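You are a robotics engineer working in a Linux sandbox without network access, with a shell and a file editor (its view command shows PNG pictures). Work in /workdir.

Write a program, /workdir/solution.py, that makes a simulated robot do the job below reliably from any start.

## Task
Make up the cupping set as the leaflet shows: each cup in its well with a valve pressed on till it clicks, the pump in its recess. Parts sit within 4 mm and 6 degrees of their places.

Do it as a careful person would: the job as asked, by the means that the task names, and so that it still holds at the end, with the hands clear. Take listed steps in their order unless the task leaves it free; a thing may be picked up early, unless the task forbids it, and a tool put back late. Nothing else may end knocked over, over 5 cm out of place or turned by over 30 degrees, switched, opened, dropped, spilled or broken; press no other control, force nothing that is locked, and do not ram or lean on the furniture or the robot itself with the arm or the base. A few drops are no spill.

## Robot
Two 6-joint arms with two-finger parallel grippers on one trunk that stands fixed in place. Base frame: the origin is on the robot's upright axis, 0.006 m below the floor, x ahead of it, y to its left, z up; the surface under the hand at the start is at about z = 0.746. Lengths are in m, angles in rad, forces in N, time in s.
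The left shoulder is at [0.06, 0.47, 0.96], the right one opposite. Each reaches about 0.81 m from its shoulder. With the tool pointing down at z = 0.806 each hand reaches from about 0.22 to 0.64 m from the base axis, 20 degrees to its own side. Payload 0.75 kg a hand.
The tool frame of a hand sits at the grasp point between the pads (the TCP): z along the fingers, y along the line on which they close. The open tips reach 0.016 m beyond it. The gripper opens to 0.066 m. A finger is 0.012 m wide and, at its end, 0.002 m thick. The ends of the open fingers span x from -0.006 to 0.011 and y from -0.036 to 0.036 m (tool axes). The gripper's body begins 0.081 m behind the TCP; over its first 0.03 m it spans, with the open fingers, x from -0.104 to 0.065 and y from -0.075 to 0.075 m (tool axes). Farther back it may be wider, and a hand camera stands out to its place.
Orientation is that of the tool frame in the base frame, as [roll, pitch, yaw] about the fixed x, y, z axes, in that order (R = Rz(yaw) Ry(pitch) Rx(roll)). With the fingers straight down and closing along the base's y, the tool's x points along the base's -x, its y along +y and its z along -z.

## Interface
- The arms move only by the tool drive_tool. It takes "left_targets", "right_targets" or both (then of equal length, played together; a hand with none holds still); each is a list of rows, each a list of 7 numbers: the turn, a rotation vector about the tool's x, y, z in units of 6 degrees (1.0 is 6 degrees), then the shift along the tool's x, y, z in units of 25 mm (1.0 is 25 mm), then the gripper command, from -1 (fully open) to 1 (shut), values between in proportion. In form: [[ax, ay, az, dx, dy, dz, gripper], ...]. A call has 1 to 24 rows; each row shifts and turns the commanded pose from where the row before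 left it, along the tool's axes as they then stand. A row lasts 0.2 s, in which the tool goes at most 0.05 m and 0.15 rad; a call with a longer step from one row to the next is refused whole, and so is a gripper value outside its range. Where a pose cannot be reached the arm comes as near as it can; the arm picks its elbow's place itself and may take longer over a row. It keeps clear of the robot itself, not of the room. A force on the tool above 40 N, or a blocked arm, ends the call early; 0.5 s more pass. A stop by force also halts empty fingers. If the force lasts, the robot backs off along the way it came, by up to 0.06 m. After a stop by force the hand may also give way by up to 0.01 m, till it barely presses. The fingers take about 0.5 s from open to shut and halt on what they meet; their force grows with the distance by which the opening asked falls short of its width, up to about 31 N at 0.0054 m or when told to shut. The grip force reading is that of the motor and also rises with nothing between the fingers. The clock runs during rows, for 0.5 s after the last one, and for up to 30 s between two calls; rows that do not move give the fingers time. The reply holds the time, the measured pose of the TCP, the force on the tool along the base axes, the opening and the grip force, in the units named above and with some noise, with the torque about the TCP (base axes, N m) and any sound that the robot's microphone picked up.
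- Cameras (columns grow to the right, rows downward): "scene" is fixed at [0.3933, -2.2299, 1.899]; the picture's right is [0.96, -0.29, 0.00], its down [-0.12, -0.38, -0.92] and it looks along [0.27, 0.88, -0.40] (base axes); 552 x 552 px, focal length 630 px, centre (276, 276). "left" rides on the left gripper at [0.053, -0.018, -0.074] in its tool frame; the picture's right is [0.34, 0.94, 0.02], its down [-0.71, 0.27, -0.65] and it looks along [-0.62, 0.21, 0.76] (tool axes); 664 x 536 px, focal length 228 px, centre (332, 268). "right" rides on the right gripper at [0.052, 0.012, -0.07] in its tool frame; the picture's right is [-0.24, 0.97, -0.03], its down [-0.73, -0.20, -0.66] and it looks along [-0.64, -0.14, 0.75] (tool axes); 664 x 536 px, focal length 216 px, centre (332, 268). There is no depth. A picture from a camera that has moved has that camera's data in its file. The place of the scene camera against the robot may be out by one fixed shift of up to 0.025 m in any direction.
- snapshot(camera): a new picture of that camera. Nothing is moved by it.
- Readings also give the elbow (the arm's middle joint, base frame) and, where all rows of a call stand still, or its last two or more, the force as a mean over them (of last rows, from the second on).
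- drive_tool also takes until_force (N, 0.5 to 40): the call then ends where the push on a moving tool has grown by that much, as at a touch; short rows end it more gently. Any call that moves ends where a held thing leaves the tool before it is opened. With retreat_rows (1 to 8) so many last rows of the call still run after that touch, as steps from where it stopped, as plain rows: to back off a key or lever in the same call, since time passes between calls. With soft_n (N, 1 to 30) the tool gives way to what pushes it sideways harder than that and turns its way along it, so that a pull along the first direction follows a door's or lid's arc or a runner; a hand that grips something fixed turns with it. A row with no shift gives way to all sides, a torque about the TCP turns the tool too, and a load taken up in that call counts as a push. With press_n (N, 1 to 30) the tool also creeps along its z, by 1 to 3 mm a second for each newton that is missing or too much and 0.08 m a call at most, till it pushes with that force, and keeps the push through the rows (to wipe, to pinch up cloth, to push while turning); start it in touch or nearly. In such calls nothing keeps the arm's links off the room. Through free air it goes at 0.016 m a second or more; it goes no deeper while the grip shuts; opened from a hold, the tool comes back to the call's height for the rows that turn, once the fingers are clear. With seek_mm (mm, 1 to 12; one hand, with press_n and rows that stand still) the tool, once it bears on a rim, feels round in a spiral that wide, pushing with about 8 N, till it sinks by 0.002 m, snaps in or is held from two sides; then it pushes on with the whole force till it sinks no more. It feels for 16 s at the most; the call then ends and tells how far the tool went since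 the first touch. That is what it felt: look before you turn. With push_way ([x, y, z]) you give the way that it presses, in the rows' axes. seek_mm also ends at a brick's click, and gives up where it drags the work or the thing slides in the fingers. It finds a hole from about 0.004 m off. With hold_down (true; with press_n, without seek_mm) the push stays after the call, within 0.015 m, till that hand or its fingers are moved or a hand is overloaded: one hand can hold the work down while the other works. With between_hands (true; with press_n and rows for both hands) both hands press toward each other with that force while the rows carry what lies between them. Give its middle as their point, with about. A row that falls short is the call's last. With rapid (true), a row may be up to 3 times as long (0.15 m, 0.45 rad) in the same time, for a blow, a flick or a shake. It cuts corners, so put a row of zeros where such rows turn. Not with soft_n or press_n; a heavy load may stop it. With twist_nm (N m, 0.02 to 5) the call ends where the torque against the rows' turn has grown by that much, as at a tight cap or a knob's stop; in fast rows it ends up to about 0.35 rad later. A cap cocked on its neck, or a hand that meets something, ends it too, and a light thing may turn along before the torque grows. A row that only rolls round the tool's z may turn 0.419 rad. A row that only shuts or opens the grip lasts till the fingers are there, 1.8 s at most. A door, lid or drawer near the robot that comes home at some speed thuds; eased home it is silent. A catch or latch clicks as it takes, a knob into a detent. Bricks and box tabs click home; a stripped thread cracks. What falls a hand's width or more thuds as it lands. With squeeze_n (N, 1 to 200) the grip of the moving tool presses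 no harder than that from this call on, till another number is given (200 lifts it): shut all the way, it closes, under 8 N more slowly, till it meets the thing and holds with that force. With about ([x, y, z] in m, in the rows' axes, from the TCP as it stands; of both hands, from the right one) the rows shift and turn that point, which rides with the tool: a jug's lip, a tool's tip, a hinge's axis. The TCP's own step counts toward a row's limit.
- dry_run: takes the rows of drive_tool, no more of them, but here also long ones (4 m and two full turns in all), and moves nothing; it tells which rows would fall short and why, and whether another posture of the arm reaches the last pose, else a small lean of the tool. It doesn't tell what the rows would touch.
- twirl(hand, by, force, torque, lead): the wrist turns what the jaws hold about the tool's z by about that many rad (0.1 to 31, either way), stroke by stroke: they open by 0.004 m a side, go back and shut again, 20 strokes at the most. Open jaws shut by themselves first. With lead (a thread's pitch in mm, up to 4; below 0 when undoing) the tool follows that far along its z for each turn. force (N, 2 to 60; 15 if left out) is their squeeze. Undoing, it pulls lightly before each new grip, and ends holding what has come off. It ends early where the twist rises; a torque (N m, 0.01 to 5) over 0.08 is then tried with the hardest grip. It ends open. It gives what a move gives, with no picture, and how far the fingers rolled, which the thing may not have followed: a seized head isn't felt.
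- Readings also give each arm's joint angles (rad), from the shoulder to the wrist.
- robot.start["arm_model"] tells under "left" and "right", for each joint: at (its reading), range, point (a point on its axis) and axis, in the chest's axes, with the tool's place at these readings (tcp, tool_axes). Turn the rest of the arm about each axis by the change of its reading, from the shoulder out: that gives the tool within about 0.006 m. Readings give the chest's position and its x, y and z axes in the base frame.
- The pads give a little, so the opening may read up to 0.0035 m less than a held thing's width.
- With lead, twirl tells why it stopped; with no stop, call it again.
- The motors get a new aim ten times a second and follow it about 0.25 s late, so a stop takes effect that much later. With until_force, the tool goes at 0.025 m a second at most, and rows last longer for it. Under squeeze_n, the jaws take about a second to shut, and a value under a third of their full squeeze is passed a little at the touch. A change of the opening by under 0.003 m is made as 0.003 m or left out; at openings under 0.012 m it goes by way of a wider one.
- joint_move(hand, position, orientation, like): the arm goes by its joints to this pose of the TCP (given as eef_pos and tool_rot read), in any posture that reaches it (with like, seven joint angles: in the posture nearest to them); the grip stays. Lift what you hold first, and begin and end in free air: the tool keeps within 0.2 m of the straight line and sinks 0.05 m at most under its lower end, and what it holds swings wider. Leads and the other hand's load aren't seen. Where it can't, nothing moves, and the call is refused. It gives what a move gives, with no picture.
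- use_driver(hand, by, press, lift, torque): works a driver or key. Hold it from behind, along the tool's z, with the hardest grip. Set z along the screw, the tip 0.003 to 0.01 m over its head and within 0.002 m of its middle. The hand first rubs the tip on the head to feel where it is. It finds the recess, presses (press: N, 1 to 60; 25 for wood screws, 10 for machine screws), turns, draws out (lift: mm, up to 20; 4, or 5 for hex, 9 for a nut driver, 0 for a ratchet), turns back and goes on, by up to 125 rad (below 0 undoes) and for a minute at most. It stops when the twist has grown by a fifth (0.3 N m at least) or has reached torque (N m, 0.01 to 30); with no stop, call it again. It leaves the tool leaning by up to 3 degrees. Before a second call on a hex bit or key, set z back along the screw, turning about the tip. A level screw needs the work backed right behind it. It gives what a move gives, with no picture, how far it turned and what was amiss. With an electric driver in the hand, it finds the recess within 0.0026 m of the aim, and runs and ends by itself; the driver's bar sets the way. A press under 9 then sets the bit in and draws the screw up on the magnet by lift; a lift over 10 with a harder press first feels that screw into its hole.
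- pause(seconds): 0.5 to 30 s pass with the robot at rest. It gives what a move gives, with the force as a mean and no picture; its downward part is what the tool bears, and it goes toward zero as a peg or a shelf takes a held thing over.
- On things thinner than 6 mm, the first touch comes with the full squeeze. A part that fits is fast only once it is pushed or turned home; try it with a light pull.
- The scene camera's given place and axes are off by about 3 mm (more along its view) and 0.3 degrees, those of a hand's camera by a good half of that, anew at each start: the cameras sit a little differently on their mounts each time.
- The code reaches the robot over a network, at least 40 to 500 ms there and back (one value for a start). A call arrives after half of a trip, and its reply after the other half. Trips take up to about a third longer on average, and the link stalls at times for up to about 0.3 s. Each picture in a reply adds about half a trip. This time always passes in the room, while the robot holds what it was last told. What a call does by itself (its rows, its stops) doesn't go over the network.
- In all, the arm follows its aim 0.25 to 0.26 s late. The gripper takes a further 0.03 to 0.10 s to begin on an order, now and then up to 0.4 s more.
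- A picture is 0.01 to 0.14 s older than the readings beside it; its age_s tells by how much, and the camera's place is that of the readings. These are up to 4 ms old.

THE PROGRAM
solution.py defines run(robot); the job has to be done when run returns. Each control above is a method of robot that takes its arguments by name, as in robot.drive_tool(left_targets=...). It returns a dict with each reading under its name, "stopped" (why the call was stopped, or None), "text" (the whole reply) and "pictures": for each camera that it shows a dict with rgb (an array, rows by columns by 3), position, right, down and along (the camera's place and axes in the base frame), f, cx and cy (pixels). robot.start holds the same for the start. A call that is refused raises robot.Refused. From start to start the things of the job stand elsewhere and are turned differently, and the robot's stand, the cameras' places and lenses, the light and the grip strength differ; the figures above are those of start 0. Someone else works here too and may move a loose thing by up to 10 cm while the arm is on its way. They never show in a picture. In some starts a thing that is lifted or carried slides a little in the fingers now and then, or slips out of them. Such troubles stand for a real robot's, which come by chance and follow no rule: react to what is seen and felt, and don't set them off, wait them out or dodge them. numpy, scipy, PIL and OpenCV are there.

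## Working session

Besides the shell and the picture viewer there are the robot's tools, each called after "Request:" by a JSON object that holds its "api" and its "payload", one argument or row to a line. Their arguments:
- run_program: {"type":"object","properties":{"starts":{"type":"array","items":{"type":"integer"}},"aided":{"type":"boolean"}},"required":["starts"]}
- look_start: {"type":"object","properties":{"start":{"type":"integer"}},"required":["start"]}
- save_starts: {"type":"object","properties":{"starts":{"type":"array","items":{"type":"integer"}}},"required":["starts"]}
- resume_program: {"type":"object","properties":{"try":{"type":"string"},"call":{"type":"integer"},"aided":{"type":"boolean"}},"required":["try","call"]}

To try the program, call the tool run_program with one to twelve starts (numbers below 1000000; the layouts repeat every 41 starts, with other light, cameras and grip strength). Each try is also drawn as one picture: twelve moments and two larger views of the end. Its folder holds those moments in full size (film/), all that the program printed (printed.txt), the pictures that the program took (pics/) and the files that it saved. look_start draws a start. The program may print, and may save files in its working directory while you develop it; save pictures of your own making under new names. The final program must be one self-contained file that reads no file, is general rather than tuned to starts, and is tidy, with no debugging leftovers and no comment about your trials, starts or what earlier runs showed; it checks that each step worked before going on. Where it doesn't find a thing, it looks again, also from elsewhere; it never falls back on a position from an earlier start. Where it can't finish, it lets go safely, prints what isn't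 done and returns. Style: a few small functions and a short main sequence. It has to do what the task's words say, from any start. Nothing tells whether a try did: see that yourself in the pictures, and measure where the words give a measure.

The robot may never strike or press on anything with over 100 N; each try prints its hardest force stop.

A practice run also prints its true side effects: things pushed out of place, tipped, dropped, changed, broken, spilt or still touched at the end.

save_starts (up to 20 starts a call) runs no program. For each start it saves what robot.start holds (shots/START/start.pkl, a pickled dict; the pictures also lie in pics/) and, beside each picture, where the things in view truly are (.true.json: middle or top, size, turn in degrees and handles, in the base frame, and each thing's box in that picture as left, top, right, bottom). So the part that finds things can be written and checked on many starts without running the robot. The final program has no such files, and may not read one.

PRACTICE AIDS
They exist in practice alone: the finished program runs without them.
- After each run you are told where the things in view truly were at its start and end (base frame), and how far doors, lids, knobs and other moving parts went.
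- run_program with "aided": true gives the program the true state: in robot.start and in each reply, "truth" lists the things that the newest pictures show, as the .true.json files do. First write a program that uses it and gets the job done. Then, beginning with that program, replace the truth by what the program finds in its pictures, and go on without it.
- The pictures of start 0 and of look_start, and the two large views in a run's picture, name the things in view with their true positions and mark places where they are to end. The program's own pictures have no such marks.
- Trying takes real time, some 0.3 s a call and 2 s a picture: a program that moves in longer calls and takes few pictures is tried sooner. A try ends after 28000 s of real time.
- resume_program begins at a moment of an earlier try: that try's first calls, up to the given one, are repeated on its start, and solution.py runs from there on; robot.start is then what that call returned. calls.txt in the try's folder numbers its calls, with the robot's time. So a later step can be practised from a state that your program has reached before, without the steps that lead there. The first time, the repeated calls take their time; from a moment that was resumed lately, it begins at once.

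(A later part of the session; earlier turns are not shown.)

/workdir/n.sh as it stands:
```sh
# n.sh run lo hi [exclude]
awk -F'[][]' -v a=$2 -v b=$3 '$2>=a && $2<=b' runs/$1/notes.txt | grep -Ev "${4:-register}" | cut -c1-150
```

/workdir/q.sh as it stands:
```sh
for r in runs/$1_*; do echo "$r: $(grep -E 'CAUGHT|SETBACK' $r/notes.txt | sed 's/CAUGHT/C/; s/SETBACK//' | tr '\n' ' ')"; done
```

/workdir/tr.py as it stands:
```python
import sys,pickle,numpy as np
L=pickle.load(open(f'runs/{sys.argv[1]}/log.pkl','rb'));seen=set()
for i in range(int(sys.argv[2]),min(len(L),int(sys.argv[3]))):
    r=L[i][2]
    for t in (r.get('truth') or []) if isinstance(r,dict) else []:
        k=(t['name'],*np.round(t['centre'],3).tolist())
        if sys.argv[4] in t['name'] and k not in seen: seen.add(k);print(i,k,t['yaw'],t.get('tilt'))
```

Request:
{"api": "run_program", "payload": {
  "starts": [228,227,230,231,232,233,234,235],
  "aided": true
}}

```text
start 228: the program ran to its end; ended at 1729 s after 783 calls; force stops 0; side effects: none; picture: runs/028_start228/film.png
truly, at the start (base frame, m): cupping holder middle [0.371, 0.081, 0.759], turned -77.0 degrees; broad vacuum cup middle [0.319, 0.396, 0.789], turned 124.0 degrees; large vacuum cup middle [0.231, 0.356, 0.789], turned -76.0 degrees; medium vacuum cup middle [0.283, 0.468, 0.789], turned 57.0 degrees; small vacuum cup middle [0.251, 0.274, 0.789], turned -76.0 degrees; slim vacuum cup middle [0.192, 0.433, 0.789], turned -167.0 degrees; hand pump middle [0.511, -0.362, 0.772], turned 83.0 degrees; red valve middle [0.393, -0.308, 0.765], turned -20.0 degrees; red valve middle [0.389, -0.09, 0.757], turned 73.0 degrees; red valve middle [0.339, -0.301, 0.756], turned -151.0 degrees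; red valve middle [0.35, -0.363, 0.756], turned 126.0 degrees; red valve middle [0.47, -0.209, 0.765], turned -35.0 degrees; valve board middle [0.422, -0.247, 0.753], turned -78.0 degrees; vacuum cup board middle [0.275, 0.365, 0.753], turned -76.0 degrees; cupping set leaflet middle [0.68, 0.178, 0.881], turned -77.0 degrees
truly, at the end (base frame, m): cupping holder middle [0.371, 0.081, 0.759], turned -77.0 degrees; broad vacuum cup middle [0.384, 0.201, 0.788], turned 99.0 degrees; large vacuum cup middle [0.401, 0.134, 0.788], turned -100.0 degrees; medium vacuum cup middle [0.416, 0.073, 0.788], turned -32.0 degrees; small vacuum cup middle [0.427, 0.018, 0.788], turned 22.0 degrees; slim vacuum cup middle [0.439, -0.032, 0.788], turned 56.0 degrees; hand pump middle [0.329, 0.07, 0.771], turned -77.0 degrees; red valve middle [0.427, 0.018, 0.822], turned -137.0 degrees; red valve middle [0.401, 0.134, 0.822], turned -15.0 degrees; red valve middle [0.416, 0.073, 0.822], turned -63.0 degrees; red valve middle [0.439, -0.032, 0.822], turned -178.0 degrees; red valve middle [0.384, 0.201, 0.822], turned -56.0 degrees; vacuum cup board middle [0.275, 0.365, 0.753], turned -76.0 degrees; valve board middle [0.421, -0.245, 0.753], turned -79.0 degrees
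Setback: the broad cup slipped out of the fingers.
Setback: the valve is not where it was expected.
Setback: the pump slipped out of the fingers.
Setback: the pump is not in place.
Setback: there is no way to grip the pump.
The set is made up.
cpu 216 calls 784

start 227: the program ran to its end; ended at 1461 s after 641 calls; force stops 0; side effects: none; picture: runs/028_start227/film.png
truly, at the start (base frame, m): cupping holder middle [0.388, -0.009, 0.757], turned -94.0 degrees; broad vacuum cup middle [0.445, 0.278, 0.787], turned -12.0 degrees; large vacuum cup middle [0.335, 0.303, 0.787], turned -93.0 degrees; medium vacuum cup middle [0.457, 0.382, 0.787], turned -32.0 degrees; small vacuum cup middle [0.331, 0.219, 0.787], turned -93.0 degrees; slim vacuum cup middle [0.319, 0.392, 0.787], turned -148.0 degrees; hand pump middle [0.399, -0.307, 0.77], turned -93.0 degrees; red valve middle [0.35, -0.436, 0.763], turned 88.0 degrees; red valve middle [0.288, -0.303, 0.766], turned 90.0 degrees; red valve middle [0.274, -0.337, 0.766], turned -45.0 degrees; red valve middle [0.275, -0.396, 0.763], turned 30.0 degrees; red valve middle [0.312, -0.42, 0.763], turned -115.0 degrees; valve board middle [0.336, -0.351, 0.75], turned -90.0 degrees; vacuum cup board middle [0.38, 0.299, 0.75], turned -93.0 degrees; cupping set leaflet middle [0.641, -0.081, 0.879], turned -93.0 degrees
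truly, at the end (base frame, m): cupping holder middle [0.388, -0.009, 0.757], turned -94.0 degrees; broad vacuum cup middle [0.436, 0.102, 0.786], turned -30.0 degrees; large vacuum cup middle [0.433, 0.034, 0.786], turned -109.0 degrees; medium vacuum cup middle [0.426, -0.03, 0.786], turned -73.0 degrees; small vacuum cup middle [0.423, -0.088, 0.786], turned 85.0 degrees; slim vacuum cup middle [0.42, -0.139, 0.786], turned 118.0 degrees; hand pump middle [0.344, -0.008, 0.769], turned -94.0 degrees; red valve middle [0.433, 0.034, 0.82], turned 145.0 degrees; red valve middle [0.42, -0.139, 0.82], turned 110.0 degrees; red valve middle [0.426, -0.03, 0.82], turned 63.0 degrees; red valve middle [0.436, 0.102, 0.82], turned 152.0 degrees; red valve middle [0.423, -0.088, 0.82], turned -148.0 degrees; valve board middle [0.336, -0.351, 0.75], turned -90.0 degrees; vacuum cup board middle [0.38, 0.299, 0.75], turned -93.0 degrees
Setback: the valve is not where it was expected.
The set is made up.
cpu 163 calls 642

start 230: the program ran to its end; ended at 1378 s after 702 calls; force stops 0; side effects: none; picture: runs/028_start230/film.png
truly, at the start (base frame, m): cupping holder middle [0.545, -0.088, 0.745], turned -102.0 degrees; broad vacuum cup middle [0.656, 0.19, 0.775], turned 68.0 degrees; large vacuum cup middle [0.553, 0.239, 0.775], turned -106.0 degrees; medium vacuum cup middle [0.629, 0.285, 0.775], turned 62.0 degrees; small vacuum cup middle [0.529, 0.158, 0.775], turned -106.0 degrees; slim vacuum cup middle [0.572, 0.327, 0.775], turned 59.0 degrees; hand pump middle [0.508, -0.507, 0.758], turned -130.0 degrees; red valve middle [0.526, -0.35, 0.751], turned -84.0 degrees; red valve middle [0.545, -0.313, 0.751], turned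 -45.0 degrees; red valve middle [0.433, -0.374, 0.754], turned 73.0 degrees; red valve middle [0.412, -0.464, 0.751], turned -64.0 degrees; red valve middle [0.41, -0.505, 0.742], turned -99.0 degrees; valve board middle [0.479, -0.388, 0.738], turned -107.0 degrees
truly, at the end (base frame, m): cupping holder middle [0.545, -0.088, 0.745], turned -102.0 degrees; broad vacuum cup middle [0.609, 0.016, 0.774], turned 14.0 degrees; large vacuum cup middle [0.595, -0.052, 0.774], turned -147.0 degrees; medium vacuum cup middle [0.579, -0.113, 0.774], turned 13.0 degrees; small vacuum cup middle [0.567, -0.17, 0.774], turned -145.0 degrees; slim vacuum cup middle [0.557, -0.22, 0.774], turned -2.0 degrees; hand pump middle [0.502, -0.08, 0.757], turned -103.0 degrees; red valve middle [0.579, -0.113, 0.808], turned -169.0 degrees; red valve middle [0.595, -0.052, 0.808], turned -169.0 degrees; red valve middle [0.609, 0.016, 0.808], turned 118.0 degrees; red valve middle [0.567, -0.17, 0.808], turned -154.0 degrees; red valve middle [0.557, -0.22, 0.808], turned 106.0 degrees; valve board middle [0.478, -0.387, 0.738], turned -106.0 degrees
The set is made up.
cpu 159 calls 703

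start 231: the program ran to its end; ended at 1465 s after 601 calls; force stops 0; side effects: none; picture: runs/028_start231/film.png
truly, at the start (base frame, m): cupping holder middle [0.471, -0.003, 0.744], turned -89.0 degrees; broad vacuum cup middle [0.503, 0.282, 0.774], turned 66.0 degrees; large vacuum cup middle [0.386, 0.319, 0.774], turned -81.0 degrees; medium vacuum cup middle [0.422, 0.379, 0.774], turned 33.0 degrees; small vacuum cup middle [0.4, 0.236, 0.774], turned -81.0 degrees; slim vacuum cup middle [0.361, 0.395, 0.774], turned -83.0 degrees; hand pump middle [0.504, -0.316, 0.757], turned 111.0 degrees; red valve middle [0.396, -0.317, 0.75], turned 17.0 degrees; red valve middle [0.434, -0.411, 0.75], turned -104.0 degrees; red valve middle [0.379, -0.441, 0.741], turned 146.0 degrees; red valve middle [0.385, -0.257, 0.741], turned -93.0 degrees; red valve middle [0.453, -0.348, 0.75], turned -2.0 degrees; valve board middle [0.467, -0.319, 0.737], turned -94.0 degrees; vacuum cup board middle [0.431, 0.324, 0.737], turned -81.0 degrees
truly, at the end (base frame, m): cupping holder middle [0.474, -0.003, 0.744], turned -89.0 degrees; broad vacuum cup middle [0.512, 0.111, 0.773], turned 46.0 degrees; large vacuum cup middle [0.514, 0.045, 0.773], turned -130.0 degrees; medium vacuum cup middle [0.514, -0.021, 0.773], turned 150.0 degrees; small vacuum cup middle [0.516, -0.077, 0.773], turned -122.0 degrees; slim vacuum cup middle [0.517, -0.129, 0.773], turned -153.0 degrees; hand pump middle [0.429, -0.003, 0.756], turned -89.0 degrees; red valve middle [0.514, 0.045, 0.807], turned -158.0 degrees; red valve middle [0.516, -0.077, 0.807], turned -158.0 degrees; red valve middle [0.512, 0.111, 0.807], turned 125.0 degrees;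 red valve middle [0.517, -0.129, 0.807], turned -160.0 degrees; red valve middle [0.514, -0.021, 0.807], turned -148.0 degrees; vacuum cup board middle [0.431, 0.324, 0.737], turned -81.0 degrees; valve board middle [0.467, -0.319, 0.737], turned -94.0 degrees
Setback: the small cup is not where it was expected.
Setback: the broad cup slipped out of the fingers.
The set is made up.
cpu 157 calls 602

start 232: the program ran to its end; ended at 1152 s after 558 calls; force stops 0; side effects: none; picture: runs/028_start232/film.png
truly, at the start (base frame, m): cupping holder middle [0.432, -0.003, 0.754], turned -82.0 degrees; broad vacuum cup middle [0.431, 0.255, 0.784], turned -103.0 degrees; large vacuum cup middle [0.316, 0.316, 0.784], turned -82.0 degrees; medium vacuum cup middle [0.217, 0.397, 0.764], turned 87.0 degrees; small vacuum cup middle [0.328, 0.233, 0.784], turned -82.0 degrees; slim vacuum cup middle [0.299, 0.385, 0.784], turned 148.0 degrees; hand pump middle [0.494, -0.308, 0.767], turned -74.0 degrees; red valve middle [0.4, -0.378, 0.761], turned 155.0 degrees; red valve middle [0.403, -0.262, 0.763], turned 99.0 degrees; red valve middle [0.397, -0.322, 0.761], turned 37.0 degrees; red valve middle [0.482, -0.417, 0.761], turned -123.0 degrees; red valve middle [0.436, -0.459, 0.752], turned -62.0 degrees; valve board middle [0.458, -0.302, 0.748], turned -81.0 degrees; vacuum cup board middle [0.36, 0.32, 0.748], turned -82.0 degrees; cupping set leaflet middle [0.7, 0.085, 0.876], turned -93.0 degrees
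truly, at the end (base frame, m): cupping holder middle [0.432, -0.003, 0.754], turned -82.0 degrees; broad vacuum cup middle [0.455, 0.117, 0.783], turned -114.0 degrees; large vacuum cup middle [0.467, 0.048, 0.783], turned -97.0 degrees; medium vacuum cup middle [0.473, -0.015, 0.783], turned -69.0 degrees; small vacuum cup middle [0.483, -0.073, 0.783], turned 96.0 degrees; slim vacuum cup middle [0.49, -0.122, 0.783], turned 57.0 degrees; hand pump middle [0.388, -0.009, 0.766], turned -82.0 degrees; red valve middle [0.455, 0.117, 0.817], turned 126.0 degrees; red valve middle [0.473, -0.015, 0.817], turned 135.0 degrees; red valve middle [0.467, 0.048, 0.817], turned -139.0 degrees; red valve middle [0.483, -0.073, 0.817], turned -139.0 degrees; red valve middle [0.49, -0.122, 0.817], turned -35.0 degrees; vacuum cup board middle [0.36, 0.32, 0.748], turned -82.0 degrees; valve board middle [0.458, -0.301, 0.748], turned -81.0 degrees
The set is made up.
cpu 161 calls 559

start 233: the program ran to its end; ended at 1248 s after 594 calls; force stops 0; side effects: none; picture: runs/028_start233/film.png
truly, at the start (base frame, m): cupping holder middle [0.457, 0.007, 0.754], turned -78.0 degrees; broad vacuum cup middle [0.419, 0.302, 0.784], turned -136.0 degrees; large vacuum cup middle [0.344, 0.311, 0.784], turned -68.0 degrees; medium vacuum cup middle [0.393, 0.396, 0.784], turned 158.0 degrees; small vacuum cup middle [0.376, 0.233, 0.784], turned -68.0 degrees; slim vacuum cup middle [0.306, 0.367, 0.784], turned 67.0 degrees; hand pump middle [0.6, -0.255, 0.761], turned 112.0 degrees; red valve middle [0.443, -0.218, 0.763], turned 103.0 degrees; red valve middle [0.505, -0.422, 0.76], turned -18.0 degrees; red valve middle [0.474, -0.32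, 0.763], turned -81.0 degrees; red valve middle [0.515, -0.329, 0.76], turned -58.0 degrees; red valve middle [0.377, -0.359, 0.751], turned 53.0 degrees; valve board middle [0.512, -0.301, 0.747], turned -77.0 degrees; vacuum cup board middle [0.386, 0.326, 0.747], turned -68.0 degrees
truly, at the end (base frame, m): cupping holder middle [0.453, 0.006, 0.754], turned -78.0 degrees; broad vacuum cup middle [0.468, 0.126, 0.783], turned -150.0 degrees; large vacuum cup middle [0.482, 0.059, 0.783], turned -81.0 degrees; medium vacuum cup middle [0.496, -0.002, 0.783], turned -95.0 degrees; small vacuum cup middle [0.508, -0.06, 0.783], turned 97.0 degrees; slim vacuum cup middle [0.518, -0.109, 0.783], turned -1.0 degrees; hand pump middle [0.411, -0.003, 0.766], turned -78.0 degrees; red valve middle [0.496, -0.002, 0.817], turned 136.0 degrees; red valve middle [0.468, 0.126, 0.817], turned 8.0 degrees; red valve middle [0.508, -0.06, 0.817], turned -59.0 degrees; red valve middle [0.518, -0.109, 0.817], turned -153.0 degrees; red valve middle [0.482, 0.059, 0.817], turned -136.0 degrees; vacuum cup board middle [0.386, 0.326, 0.747], turned -68.0 degrees; valve board middle [0.512, -0.3, 0.747], turned -77.0 degrees
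Setback: the small cup is not where it was expected.
Setback: the valve is not where it was expected.
The set is made up.
cpu 144 calls 595

start 234: the program ran to its end; ended at 1335 s after 637 calls; force stops 0; side effects: none; picture: runs/028_start234/film.png
truly, at the start (base frame, m): cupping holder middle [0.528, 0.178, 0.749], turned -77.0 degrees; broad vacuum cup middle [0.513, 0.446, 0.779], turned -26.0 degrees; large vacuum cup middle [0.415, 0.466, 0.779], turned -81.0 degrees; medium vacuum cup middle [0.473, 0.531, 0.779], turned -71.0 degrees; small vacuum cup middle [0.428, 0.383, 0.779], turned -81.0 degrees; slim vacuum cup middle [0.375, 0.557, 0.779], turned -45.0 degrees; hand pump middle [0.629, -0.215, 0.762], turned 159.0 degrees; red valve middle [0.609, -0.062, 0.756], turned -27.0 degrees; red valve middle [0.534, -0.006, 0.749], turned 98.0 degrees; red valve middle [0.593, -0.232, 0.756], turned -60.0 degrees; vacuum cup board middle [0.46, 0.471, 0.743], turned -81.0 degrees
truly, at the end (base frame, m): cupping holder middle [0.528, 0.178, 0.749], turned -77.0 degrees; broad vacuum cup middle [0.541, 0.3, 0.778], turned -40.0 degrees; large vacuum cup middle [0.556, 0.231, 0.778], turned -103.0 degrees; medium vacuum cup middle [0.57, 0.17, 0.778], turned -110.0 degrees; small vacuum cup middle [0.583, 0.114, 0.778], turned 37.0 degrees; slim vacuum cup middle [0.596, 0.063, 0.778], turned 47.0 degrees; hand pump middle [0.486, 0.169, 0.761], turned -78.0 degrees; red valve middle [0.556, 0.231, 0.813], turned 172.0 degrees; red valve middle [0.596, 0.063, 0.813], turned 127.0 degrees; red valve middle [0.583, 0.114, 0.813], turned 152.0 degrees; red valve middle [0.541, 0.3, 0.813], turned 31.0 degrees;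 red valve middle [0.57, 0.17, 0.813], turned 133.0 degrees; vacuum cup board middle [0.46, 0.471, 0.743], turned -81.0 degrees
Setback: the valve is not where it was expected.
The set is made up.
cpu 151 calls 638

start 235: the program ran to its end; ended at 1472 s after 596 calls; force stops 0; side effects: none; picture: runs/028_start235/film.png
truly, at the start (base frame, m): cupping holder middle [0.543, 0.113, 0.752], turned -80.0 degrees; broad vacuum cup middle [0.507, 0.412, 0.783], turned -26.0 degrees; large vacuum cup middle [0.435, 0.425, 0.783], turned 138.0 degrees; medium vacuum cup middle [0.476, 0.509, 0.783], turned -90.0 degrees; small vacuum cup middle [0.516, 0.316, 0.783], turned 49.0 degrees; slim vacuum cup middle [0.398, 0.495, 0.783], turned 115.0 degrees; hand pump middle [0.61, -0.168, 0.765], turned 107.0 degrees; red valve middle [0.503, -0.126, 0.761], turned 99.0 degrees; red valve middle [0.51, -0.173, 0.761], turned 99.0 degrees; red valve middle [0.518, -0.235, 0.759], turned 64.0 degrees; red valve middle [0.572, -0.281, 0.759], turned -12.0 degrees; red valve middle [0.578, -0.333, 0.759], turned -87.0 degrees; vacuum cup board middle [0.462, 0.409, 0.746], turned -81.0 degrees
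truly, at the end (base frame, m): cupping holder middle [0.543, 0.112, 0.752], turned -80.0 degrees; broad vacuum cup middle [0.563, 0.231, 0.782], turned -43.0 degrees; large vacuum cup middle [0.574, 0.165, 0.782], turned 114.0 degrees; medium vacuum cup middle [0.587, 0.103, 0.782], turned 4.0 degrees; small vacuum cup middle [0.595, 0.045, 0.782], turned 169.0 degrees; slim vacuum cup middle [0.604, -0.007, 0.782], turned -171.0 degrees; hand pump middle [0.5, 0.103, 0.765], turned -81.0 degrees; red valve middle [0.595, 0.045, 0.816], turned 123.0 degrees; red valve middle [0.563, 0.231, 0.816], turned -162.0 degrees; red valve middle [0.574, 0.165, 0.816], turned 161.0 degrees; red valve middle [0.587, 0.103, 0.816], turned 164.0 degrees; vacuum cup board middle [0.462, 0.409, 0.746], turned -81.0 degrees
The set is made up.
cpu 160 calls 597
```

```bash
cd /workdir && bash q.sh 028; bash n.sh 028_start228 620 790 "register|route|held|sinks|above|shut|at pick|valve" | cut -c1-120 | head -40; python3 tr.py 028_start228 620 790 pump | tail -32 | cut -c1-60
```

```text
runs/028_start227: [252]  the valve is not where it was expected [358] C [364] C [370] C [379] C [387] C [393] C [402] C [408] C [413] C 
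runs/028_start228: [242]  the broad cup slipped out of the fingers [333]  the valve is not where it was expected [623]  the pump slipped out of the fingers [665] C [670] C [676] C [681] C [686] C [693] C [698] C [709]  the pump is not in place [720]  there is no way to grip the pump 
runs/028_start230: [342] C [349] C [355] C [363] C [368] C [376] C [386] C 
runs/028_start231: [121]  the small cup is not where it was expected [201]  the broad cup slipped out of the fingers 
runs/028_start232: [137] C 
runs/028_start233: [86]  the small cup is not where it was expected [348]  the valve is not where it was expected 
runs/028_start234: [119] C [128] C [337] C [537]  the valve is not where it was expected [574] C 
runs/028_start235: [84] C 
[623] SETBACK the pump slipped out of the fingers
[633] found pump 0.78 [ 517.9 -458.9 764.6] [0.04, 1.0, 0.01]
[639] refine pump 0.82 0.77 [ 1. -0.2 -5.2] [0.02, 0.99, 0.1] | true [6, -1, -1] T46
[639] refine pump 0.82 0.78 [ 0.1 0.3 -0.4] [0.02, 0.99, 0.11] | true [6, -1, 0] T46
[639] CONFIRM the pump [658.9 13.4]
[639] PLAN the pump 0.65 right final 0.03 tilts [7, 13] [ 520. -361.9 781.2] [335.9 71. 788.5]
[642] refine pump 0.83 0.91 [-0.1 0.2 0.4] [0.01, 0.99, 0.12] | true [5, -1, 1] T46
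[665] lowered False [0.4 1.6 7.8] [-4.2 -8.1 5.7]
[665] CAUGHT
[670] lowered False [0.5 1.2 5.8] [0.1 0.6 5. ]
[670] CAUGHT
[676] lowered False [-1.1 1.8 5.5] [-2.3 -3.4 4. ]
[676] CAUGHT
[681] lowered False [0. 1.2 7.6] [-0.5 0.5 3.6]
[681] CAUGHT
[686] lowered False [0.2 0.9 5.7] [0.1 0.8 4.2]
[686] CAUGHT
[693] lowered False [0.9 2.7 7. ] [0.7 1.1 3.9]
[693] CAUGHT
[698] lowered False [1. 0.8 7.6] [-1.7 -0.7 5.2]
[698] CAUGHT
[704] lowered True [-0.3 2. 3.6] [-1. -0.9 5.2]
[709] refine pump 0.79 0.75 [-0.2 0.1 -1.9] [0.23, -0.97, 0.05] | true [5, 6, 1] T15
[709] CONFIRM the pump [0.5 7.4]
[709] SETBACK the pump is not in place
[720] refine pump 0.78 0.82 [ 0.4 -1.9 -1.5] [0.23, -0.97, 0.05] | true [6, 4, 0] T15
[720] refine pump 0.78 0.82 [ 0. -0.1 -0. ] [0.23, -0.97, 0.05] | true [6, 4, 0] T15
[720] CONFIRM the pump [1.9 6.3]
[720] PLAN the pump inf left final 0.03 tilts [112, 108] [329.1 98.2 772.6] [329. 100. 777.5]
[720] SETBACK there is no way to grip the pump
[730] refine pump 0.8 0.84 [-0.1 0.2 0.5] [0.23, -0.97, 0.05] | true [6, 5, 0] T15
[730] refine pump 0.8 0.84 [-0. 0. 0.1] [0.23, -0.97, 0.05] | true [6, 5, 0] T15
[730] CONFIRM the pump [1.7 6.8]
[730] PLAN the pump 3.02 left relay 0.03 tilts [6, 10] [340.8 45.7 786.4] [271.8 -51.5 774.8]
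[732] refine pump 0.8 0.83 [ 0.1 -0. 0.7] [0.24, -0.97, 0.04] | true [6, 5, 0] T15
[741] set down [ 1.2 -3.1 9.2] [-2.4 3.5 9.9]
[748] refine pump 0.87 0.87 [ -8.6 2.8 -10. ] [0.05, -1.0, 0.01] | true [8, 3, 0] T0
[748] refine pump 0.87 0.87 [-0. -0. -0.] [0.05, -1.0, 0.01] | true [8, 3, 0] T0
[748] CONFIRM the pump [130.7 9.8]
[748] PLAN the pump 0.02 left final 0.03 tilts [-6, -6] [268.5 -33. 773.4] [337.3 65.1 787.4]
685 ('hand pump', 0.328, 0.071, 0.787) -77.0 46
686 ('hand pump', 0.328, 0.071, 0.782) -77.0 46
687 ('hand pump', 0.327, 0.07, 0.787) -76.0 45
690 ('hand pump', 0.331, 0.069, 0.788) -76.0 46
691 ('hand pump', 0.332, 0.069, 0.788) -77.0 46
692 ('hand pump', 0.332, 0.069, 0.786) -76.0 46
693 ('hand pump', 0.331, 0.071, 0.782) -76.0 46
694 ('hand pump', 0.327, 0.07, 0.783) -76.0 45
695 ('hand pump', 0.327, 0.07, 0.784) -76.0 45
697 ('hand pump', 0.33, 0.073, 0.788) -76.0 45
698 ('hand pump', 0.33, 0.072, 0.784) -77.0 45
699 ('hand pump', 0.331, 0.072, 0.79) -76.0 45
702 ('hand pump', 0.328, 0.069, 0.788) -76.0 45
703 ('hand pump', 0.328, 0.071, 0.781) -76.0 45
704 ('hand pump', 0.328, 0.071, 0.78) -76.0 45
705 ('hand pump', 0.329, 0.07, 0.774) -77.0 15
736 ('hand pump', 0.33, 0.07, 0.771) -77.0 0
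737 ('hand pump', 0.328, 0.072, 0.813) -77.0 1
738 ('hand pump', 0.26, -0.022, 0.802) -91.0 14
739 ('hand pump', 0.26, -0.02, 0.772) -91.0 14
740 ('hand pump', 0.261, -0.024, 0.771) -91.0 14
741 ('hand pump', 0.262, -0.026, 0.766) -91.0 13
742 ('hand pump', 0.26, -0.025, 0.763) -87.0 0
758 ('hand pump', 0.259, -0.022, 0.802) -87.0 1
759 ('hand pump', 0.279, -0.002, 0.826) -85.0 1
760 ('hand pump', 0.33, 0.071, 0.813) -77.0 1
765 ('hand pump', 0.329, 0.07, 0.793) -77.0 0
766 ('hand pump', 0.329, 0.07, 0.791) -77.0 0
769 ('hand pump', 0.329, 0.071, 0.789) -77.0 0
770 ('hand pump', 0.329, 0.071, 0.781) -77.0 0
771 ('hand pump', 0.329, 0.071, 0.778) -77.0 0
772 ('hand pump', 0.329, 0.07, 0.771) -77.0 0
```

```bash
cd /workdir && ls && wc -l src/*.py && diff -rq src src028; bash n.sh 028_start227 345 420 | cut -c1-200 | head -90
```

```text
__pycache__
a1.py
a10.py
a11.py
a2.py
a3.py
a4.py
a5.py
a6.py
a7.py
a8.py
a9.py
build.py
c.py
cal.pkl
close0.pkl
dev.py
e_.py
ed.py
lay.py
mem.py
mock.sh
mont.py
n.sh
off.py
pics
q.sh
resume.py
rp.py
runs
s.sh
shots
solution.py
src
src018
src019
src020
src023
src024
src025
src026
src027
src028
start0
state.py
states
t1.py
t10.py
t11.py
t12.py
t13.py
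t14.py
t15.py
t16.py
t17.py
t18.py
t19.py
t2.py
t20.py
t21.py
t22.py
t23.py
t24.py
t25.py
t26.py
t27.py
t28.py
t29.py
t3.py
t30.py
t31.py
t32.py
t33.py
t34.py
t35.py
t36.py
t37.py
t38.py
t39.py
t4.py
t40.py
t41.py
t42.py
t43.py
t44.py
t45.py
t46.py
t47.py
t48.py
t49.py
t5.py
t50.py
t51.py
t52.py
t53.py
t54.py
t55.py
t56.py
t57.py
t58.py
t59.py
t6.py
t60.py
t61.py
t62.py
t7.py
t8.py
t9.py
tr.py
v.py
x1.py
x2.py
xlib.py
zoom.py
  111 src/10_geometry.py
  251 src/20_arm.py
  272 src/30_vision.py
  222 src/40_parts.py
  165 src/50_bench.py
  100 src/60_plan.py
  181 src/70_find.py
  300 src/80_job.py
 1602 total
[347] route right False [313, 177]
[351] cup [(0.68), (0.79)] [ 1.3 -0.1 -0.4] | true [2, 1, 0] T0
[351] held [(0.68), (0.68)] 0.76 0.79 [-0.6 0. -1.4] [-0.2 -1.1 -0. ] | true [1, 1, 0] T0
[355] cup [(0.73), (0.76)] [ 1. -0.3 0.4] | true [2, 1, 1] T0
[355] held [(0.7), (0.96)] 0.8 0.81 [ 0. 0.1 -0.3] [-3.3 3.2 -0.2] | true [2, 2, 0] T0
[356] above [ 0.1 0.4 11.2] [-0.87, 0.59, 1.94, 0.0, -0.49, -0.0]
[357] sinks 6.6 4.3
[358] sinks 6.3 5.9
[358] lowered False [ 2.5 -1.4 6.3] [-3.6 2.3 5.9]
[358] CAUGHT
[361] cup [(0.67), (0.71)] [ 2.3 -1.5 0.5] | true [3, 0, 1] T0
[361] held [(0.66), (1.0)] 0.78 0.82 [ 0.4 -0.2 -0.7] [-5.4 6.2 -0.6] | true [1, 1, -1] T0
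[362] above [-0.2 0.2 10.9] [-0.87, 0.59, 1.94, -0.0, -0.48, -0.01]
[363] sinks 5.7 2.6
[364] sinks 6.0 5.7
[364] lowered False [ 1.3 -1.9 6. ] [-3.3 3.7 5.7]
[364] CAUGHT
[367] cup [(0.69), (0.72)] [ 1.9 -1.3 0.3] | true [2, 1, 1] T0
[367] held [(0.7), (1.0)] 0.8 0.82 [-0. 0.2 0.9] [-1.6 -0. -0. ] | true [2, 1, 0] T1
[368] above [ 0. 0.2 11.4] [-0.87, 0.59, 1.94, -0.0, -0.49, -0.01]
[369] sinks 7.5 4.3
[370] sinks 8.1 7.6
[370] lowered False [ 1.6 -2.5 8.1] [-0.4 2.8 7.6]
[370] CAUGHT
[373] cup [(0.65), (0.61)] [ 1.4 -0.9 0.7] | true [2, 1, 1] T0
[373] held [(0.71), (1.0)] 0.8 0.8 [-0.3 -0.1 0.3] [-4.3 4. -0.4] | true [1, 1, 0] T0
[376] cup [(0.69), (0.7)] [ 2.2 -0.9 0.4] | true [2, 1, 1] T0
[376] held [(0.65), (1.0)] 0.78 0.78 [ 0.3 -0. -0.8] [-7.2 4.8 -0.7] | true [1, 1, 0] T1
[377] above [-0.1 -0.1 12.6] [-0.86, 0.58, 1.94, 0.01, -0.49, -0.01]
[378] sinks 6.5 4.4
[379] sinks 6.9 5.9
[379] lowered False [ 0.9 -3.1 6.9] [-2.2 3. 5.9]
[379] CAUGHT
[382] cup [(0.69), (0.7)] [ 2.9 -1.4 0.1] | true [2, 1, 1] T0
[382] held [(0.73), (1.0)] 0.82 0.82 [-0.1 -0. 0.6] [-2.8 1.4 -0.1] | true [2, 1, 0] T0
[385] above [ 0.5 0.9 11.4] [-0.87, 0.59, 1.94, -0.01, -0.48, -0.0]
[386] sinks 7.4 3.3
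[387] sinks 7.8 6.1
[387] lowered False [ 2.3 -2.1 7.8] [-2.6 3.3 6.1]
[387] CAUGHT
[390] cup [(0.66), (0.66)] [ 2.2 -1.1 0.6] | true [1, 2, 1] T0
[390] held [(0.72), (0.88)] 0.8 0.81 [-0.4 0.4 0.1] [-0.2 -0.7 0. ] | true [1, 1, 0] T0
[391] above [-0.5 0.9 11.7] [-0.86, 0.59, 1.93, 0.01, -0.48, -0.01]
[392] sinks 8.1 3.9
[393] sinks 8.2 5.6
[393] lowered False [ 2.3 -2.5 8.2] [-1.6 4.4 5.6]
[393] CAUGHT
[396] cup [(0.63), (0.63)] [ 2.1 -1.2 0.5] | true [1, 1, 1] T0
[396] held [(0.65), (0.96)] 0.77 0.77 [ 0.3 -0.3 -0.1] [ 0.8 -1.3 0. ] | true [2, 2, 0] T1
[399] cup [(0.63), (0.68)] [ 2.3 -1.6 0.5] | true [2, 1, 1] T0
[399] held [(0.7), (0.92)] 0.8 0.75 [ 0.1 0. -0.1] [-6.1 5.5 -0.6] | true [2, 1, 0] T2
[400] above [-0.8 -0.3 11.7] [-0.87, 0.59, 1.94, 0.0, -0.49, -0.0]
[401] sinks 7.0 2.9
[402] sinks 7.1 5.4
[402] lowered False [ 1.5 -1.8 7.1] [0.2 0. 5.4]
[402] CAUGHT
[405] cup [(0.71), (0.74)] [ 3. -1.3 0.2] | true [2, 1, 1] T0
[405] held [(0.73), (1.0)] 0.82 0.86 [-0.1 0.2 0.1] [-3.7 1.8 -0.2] | true [2, 1, 0] T1
[406] above [ 0.2 0.6 10.9] [-0.87, 0.59, 1.93, -0.0, -0.48, 0.0]
[407] sinks 8.0 3.8
[408] sinks 8.3 7.6
[408] lowered False [ 2.7 -1.6 8.3] [-4.4 4. 7.6]
[408] CAUGHT
[411] cup [(0.65), (0.67)] [ 2.1 -1.2 0.3] | true [1, 2, 1] T0
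[411] held [(0.74), (0.96)] 0.83 0.85 [0.2 0.1 0.1] [-3.5 2.1 -0.2] | true [1, 1, 0] T1
[412] above [ 0.5 -0.7 13. ] [-0.87, 0.59, 1.93, -0.01, -0.48, 0.0]
[413] sinks 8.5 4.4
[413] lowered False [2.5 0. 8.5] [-3. 3.3 4.4]
[413] CAUGHT
[416] cup [(0.72), (0.67)] [ 1.8 -0.9 0.5] | true [1, 2, 1] T0
[416] held [(0.73), (1.0)] 0.82 0.84 [-0.3 -0.2 0.2] [-1.9 0.4 -0.1] | true [1, 2, 1] T1
[417] above [ 0.5 0.7 10.8] [-0.86, 0.59, 1.94, 0.0, -0.49, -0.01]
[418] sinks 4.2 1.4
[419] sinks 0.8 3.0
[419] lowered True [2.2 1. 0.8] [-1.7 1.4 3. ]
```

```bash
cd /workdir && cat src/80_job.py
```

```text
# ---------------------------------------------------------------- handling

def pick(bench, plan, views):
    """Take a part with the planned grip, after a last look at it from above."""
    arm, part, kind = plan.arm, plan.part, plan.part.kind
    grip = inverse(squared(arm, kind, part.pose)) @ plan.pick
    bench.park(bench.other(arm))
    bench.travel(arm, arm.posture(raised(plan.pick, 0.05)))
    view = arm.look()
    refine(part, views + [view], 0.003, fresh=view)
    tool, arm.opening = squared(arm, kind, part.pose) @ grip, plan.width + PLAY
    arm.place(raised(tool, 0.012 + kind.radius), stride=0.02)
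    short = arm.place(raised(tool, -0.001, 0.004 if kind in CUPS else 0), tries=4)[2]
    dbg('at pick', (arm.pose() - tool)[:3, 3] * 1000, arm.sensed('force'))
    if short > 0.006:
        raise Setback(f'the fingers do not get down beside the {kind.name}')
    arm.ease_off()
    arm.open_to(0, squeeze_n=kind.squeeze)
    dbg('shut', arm.sensed('opening'), plan.width, arm.sensed('grasp_force'))
    arm.span, part.pose = float(arm.sensed('opening')), None
    if not min(plan.width, 2 * kind.radius) - 0.0045 < arm.span < plan.width + 0.002:
        arm.open_to(arm.span + PLAY)
        raise Setback(f'the fingers did not close on the {kind.name}')
    arm.part, arm.hold, arm.taken_at = part, inverse(grip), shift(z=0.001) @ arm.pose()
    arm.lift(0.05)


def release(arm):
    """Let go of the held part and lift the hand off it."""
    part, arm.part = arm.part, None
    part.pose = arm.pose() @ arm.hold
    arm.ease_off()
    arm.open_to(float(arm.sensed('opening')) + PLAY + 0.003)
    arm.lift(0.035 + part.kind.radius)
    arm.opening = FULL_OPENING


def measure_hold(arm, views, correction):
    """See how the part lies in the fingers, where it may have slid or swung."""
    kind, tool = arm.part.kind, correction @ arm.pose()
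    unturned = best_fit(kind, [tool @ arm.hold], views, 0.004, (0.003, 0.003, 1e-4, 1e-4))
    swung = tool @ shift(*kind.pinch) @ turn('y', np.linspace(-0.8, 0.8, 7)) @ shift(*-kind.pinch) @ arm.hold
    slid = shift(z=np.array([-0.4, -0.8, -1.2]) * min(kind.radius, 0.02)) @ tool @ arm.hold
    turned = best_fit(kind, [*swung, *slid], views, 0.007, (0.006, 0.006, 0.3, 1e-4))
    score, pose = turned if turned[0] > max(unturned[0] + 0.06, 0.55) else unturned
    dbg('held', [round(match(kind, pose, [v]), 2) for v in views], round(unturned[0], 2), round(turned[0], 2), (pose - tool @ arm.hold)[:3, 3] * 1000, np.degrees(turned[1] - tool @ arm.hold)[:3, 2], 'TURNED' * (pose is turned[1]))
    keep('held', kind, pose, views)
    if score < 0.35:
        raise Setback(f'the {kind.name} does not show in the fingers')
    arm.hold = inverse(tool) @ pose


def set_down(bench, arm, tool):
    """Put the held part on the table, with the tool at about this pose."""
    bench.travel(arm, arm.posture(raised(tool, 0.045)))
    arm.place(shift(z=0.015) @ tool, stride=0.02)
    if not arm.bears_down():    # as it does if the part has slid down in the fingers
        arm.place(tool, tries=1, free=False)
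    dbg('set down', (arm.pose() - tool)[:3, 3] * 1000, arm.sensed('force'))
    release(arm)


def aim_at(bench, arm, seat):
    """Look at the held part and its seat with both cameras; gives the part's goal as the arm reckons."""
    views = [arm.look(), bench.other(arm).look()]
    rough, goal = views[0].pose, let_go_pose(bench, seat)
    views[1].hide_fingers(arm, inverse(arm.pose()) @ views[1].pose)
    lined_up = line_up(bench, views, bench.other(arm))
    if seat.under:
        cup = bench.part_in(seat.under)
        cup.pose = fit(cup.kind, bench.holder @ seat.under.pose, views, 0.002, (0.004, 0.002, 0.02, 1e-4))
        dbg('cup', [round(match(cup.kind, cup.pose, [v]), 2) for v in views], (cup.pose - bench.holder @ seat.under.pose)[:3, 3] * 1000)
        keep('cup', cup.kind, cup.pose, views)
        if max(match(cup.kind, cup.pose, [view]) for view in views) < 0.3:
            cup.seat = None
            raise Setback(f'{seat.under.name} has left its well')
        if not lined_up[0]:
            for view in views:
                centre_on(cup, view)
        goal = shift(*carry(cup.pose, COLLAR * UP))
    correction = views[0].pose @ inverse(rough)
    measure_hold(arm, views, correction)
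    held, goal = arm.pose() @ arm.hold, inverse(correction) @ goal
    across = carry(inverse(goal), goal[:3, 3] + held[:3, 0])
    spin = np.arctan2(across[1], across[0])
    return goal @ turn('z', np.pi * round(spin / np.pi) if seat is PUMP_SEAT else spin)


def press(arm):
    """Push the held valve down, harder and harder until it clicks, and ease off again."""
    slack = arm.command
    for _ in range(14):
        if arm.clicked() or arm.sensed('force')[2] > 33:
            break
        arm.push(-4.5 * UP)
    dbg('pressed', _, arm.sensed('force'), arm.clicked())
    arm.drive(arm.rows(arm.command, slack, 0.01))
    arm.command = slack
    return arm.clicked()


def slide_in(bench, arm, seat):
    """Lower the held part into or onto its seat. Whenever it catches, lift it and aim anew, a little to one side."""
    def go_to(height, **options):
        return arm.place(shift(z=height) @ aim, arm.hold, seat is not PUMP_SEAT, **options)[2]

    def sinks_to(height, play):
        short = go_to(height, tries=1, stride=0.003, free=False)
        dbg('sinks', round(1000 * (short + height), 1), arm.sensed('force')[2])
        return short < play

    bench.sounds.clear()
    for attempt in range(10):
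        aim = aim_at(bench, arm, seat)
        if not attempt or offset(seat.kind, arm.pose() @ arm.hold, aim)[0] > 0.004:
            go_to(seat.depth + 0.005)
            aim = aim_at(bench, arm, seat)
        aim = shift(*0.0006 * np.sqrt(attempt) * circle(8)[3 * attempt % 8]) @ aim
        go_to(seat.depth + 0.002, tries=4)
        dbg('above', (arm.pose() @ arm.hold - aim)[:3, 3] * 1000, arm.joints().round(2).tolist())
        sunk = all(map(sinks_to, (seat.depth - 0.006, 0), (0.0047, 0.006) if seat.under else (0.0035, 0.004)))
        dbg('lowered', sunk, (arm.pose() @ arm.hold - aim)[:3, 3] * 1000, arm.sensed('force'))
        if sunk and seat.under:
            aim = aim_at(bench, arm, seat)
            dbg('offset', offset(seat.kind, arm.pose() @ arm.hold, aim) * 1000)
            sunk = offset(seat.kind, arm.pose() @ arm.hold, aim).max() < 0.0065 and press(arm)
        if sunk or arm.clicked():
            return
        dbg('CAUGHT')
        arm.lift(seat.depth + 0.005 - (arm.pose() @ arm.hold - aim)[2, 3])
    raise Setback(f'{seat.name} does not go in')


def put_in(bench, plan):
    """Carry the held part to its seat while the other hand watches, let go, and check it."""
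    arm, seat, watcher = plan.arm, plan.seat, bench.other(plan.arm)
    bench.travel(arm, arm.posture(shift(z=seat.depth + 0.024) @ plan.place))
    middle = carry(shift(z=0.005) @ plan.place @ arm.hold, seat.kind.middle * UP)
    bench.view(watcher, middle, 0.15 + 0.4 * seat.kind.height, 0, 0.5 if seat.under else 0.8)
    try:
        slide_in(bench, arm, seat)
    except Setback:
        if not arm.clicked():
            raise
    plan.part.seat = seat
    release(arm)
    arm.open_to(FULL_OPENING)
    views = [arm.look(), watcher.look()]
    for view in views:
        register(bench, view)
    confirm(bench, seat, views)


def recover(bench):
    """After a setback: raise both hands, and put back whatever one of them still holds."""
    for arm in bench.arms:
        if bench.holder is not None and arm.pose()[2, 3] < bench.table() + 0.13:
            arm.lift(0.05)
        arm.jump(arm.reading())
        arm.open_to(0 if arm.part else FULL_OPENING)
    for arm in bench.arms:
        if arm.part:
            bench.park(bench.other(arm))
            set_down(bench, arm, arm.taken_at)


# ---------------------------------------------------------------- the job

def choose_move(bench, seat):
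    """The next move for a seat, as its plan, the seat of the part to take, and whether it may go there already.

    A part that has fallen into the seat comes first, and so does one that hems in the part to take.
    """
    def aside(part):
        its_seat = next(seat for seat in SEATS if seat.kind is part.kind and not bench.part_in(seat))
        return plan_move(bench, [part], its_seat, direct=False), its_seat, False

    lost = [part for part in bench.parts if part.kind is seat.kind and not part.seat and part.pose is None]
    if lost:
        seek(bench, lost, lost[0].last_seen)
    loose, to_seat = [p for p in bench.parts if not p.seat and p.pose is not None], inverse(bench.holder @ seat.pose)
    fallen_in = [part for part in loose if seat.kind.gaps(carry(to_seat @ part.pose, part.kind.skin)).min() < 0.002]
    for part in fallen_in:
        if part.kind is not seat.kind:
            return aside(part)
    parts = fallen_in or [part for part in loose if part.kind is seat.kind]
    if not parts:
        raise Setback(f'no {seat.kind.name} is in sight')
    plan = plan_move(bench, [part for part in parts if part.failures == min(part.failures for part in parts)], seat)
    others = [(part.gaps(plan.part.middle()[None]), part) for part in loose if part is not plan.part]
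    gap, neighbour = min(others, key=first, default=(1, None))
    if plan.cost > 3.5 and gap < 0.04:
        move = aside(neighbour)
        if move[0].cost + 2 * neighbour.failures < plan.cost:
            return move
    return plan, seat, True


def move_part(bench, part, seat, direct, looker):
    """Look closely at a part, then take it to its seat or to a spot on the way there."""
    views = study(bench, part, looker)
    if not seat.under and sits_in(bench, part, seat):
        part.seat = seat
        return
    plan = plan_move(bench, [part], seat, direct)
    dbg('PLAN', seat.name, round(plan.cost, 2), plan.arm.side, 'final' if plan.seat else 'relay', plan.width, 'tilts', [round(np.degrees(np.arccos(-t[2, 2])) * -np.sign(t[2, 0])) for t in (plan.pick, plan.place)], plan.pick[:3, 3] * 1000, plan.place[:3, 3] * 1000)
    if plan.cost == np.inf:
        raise Setback(f'there is no way to grip the {part.kind.name}')
    pick(bench, plan, views)
    if plan.seat:
        put_in(bench, plan)
    else:
        set_down(bench, plan.arm, plan.place)
        part.moves += 1
        part.failures += part.moves > 2


def advance(bench, seat):
    """Bring a part one move nearer to a seat, or its neighbour out of its way."""
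    if any(arm.part for arm in bench.arms):
        raise Setback('a hand is still full')
    bench.settle()
    plan, seat, direct = choose_move(bench, seat)
    try:
        move_part(bench, plan.part, seat, direct, plan.arm if plan.cost < np.inf else bench.nearest(plan.part.middle()))
    except TROUBLES:
        plan.part.failures += 1
        raise


def attempt(bench, step, *arguments):
    """Take a step and tell whether it worked; if it did not, get ready for another."""
    try:
        step(bench, *arguments)
        return True
    except TROUBLES as setback:
        print(f'Setback: {setback}.')
        dbg('SETBACK', setback)
    for _ in range(4):
        with contextlib.suppress(*TROUBLES):
            recover(bench)
            break
        dbg('SETBACK in recover')
    return False


def fill(bench):
    """Fill the seats: cups, valves, pump. Those hardest to reach go first; one that gives trouble waits a turn."""
    def priority(seat):
        return SEATS.index(seat) // len(CUPS), setbacks[seat] // 2, -bench.reach(carry(bench.holder, seat.pose[:3, 3]))

    setbacks = dict.fromkeys(SEATS, 0)
    for _ in range(6 * len(SEATS)):
        waiting = [seat for seat in SEATS if not bench.part_in(seat) and setbacks[seat] < 8
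                   and (not seat.under or bench.part_in(seat.under))]
        if not waiting:
            return
        seat = min(waiting, key=priority)
        setbacks[seat] += not attempt(bench, advance, seat)


def survey(bench):
    """Find the holder, then the valves and the pump, then the cups, looking first beside the holder's ends."""
    for arm in bench.arms:
        arm.jump(PARKED)
    find_holder(bench)
    for part in bench.parts:
        part.last_seen = carry(bench.holder, [-0.32 if part.kind in CUPS else 0.33, 0, 0])
    for parts in (bench.parts[len(CUPS):], bench.parts[:len(CUPS)]):
        seek(bench, parts, parts[0].last_seen)


def inspect(bench):
    """Look the whole set over; a part that does not show in its seat counts as loose again."""
    views = []
    for arm in bench.arms:
        bench.park(bench.other(arm))
        views.append(bench.view(arm, bench.holder[:3, 3] + 0.02 * UP, 0.22, 0, 1))
    line_up(bench, views, bench.arms[1])
    for seat in [seat if bench.part_in(seat) else seat.under for seat in VALVE_SEATS] + [PUMP_SEAT]:
        if bench.part_in(seat.under or seat):
            with contextlib.suppress(Setback):
                confirm(bench, seat, views)


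def withdraw(bench):
    for arm in bench.arms:
        bench.park(arm)


def run(robot):
    bench = Bench(robot)
    if any(attempt(bench, survey) for _ in range(3)):
        for _ in range(3):
            fill(bench)
            if any(attempt(bench, inspect) for _ in range(3)) and all(map(bench.part_in, SEATS)):
                break
        any(attempt(bench, withdraw) for _ in range(3))
    undone = [seat.name for seat in SEATS if not bench.part_in(seat)]
    print('Not in place: ' + ', '.join(undone) + '.' if undone else 'The set is made up.')
```

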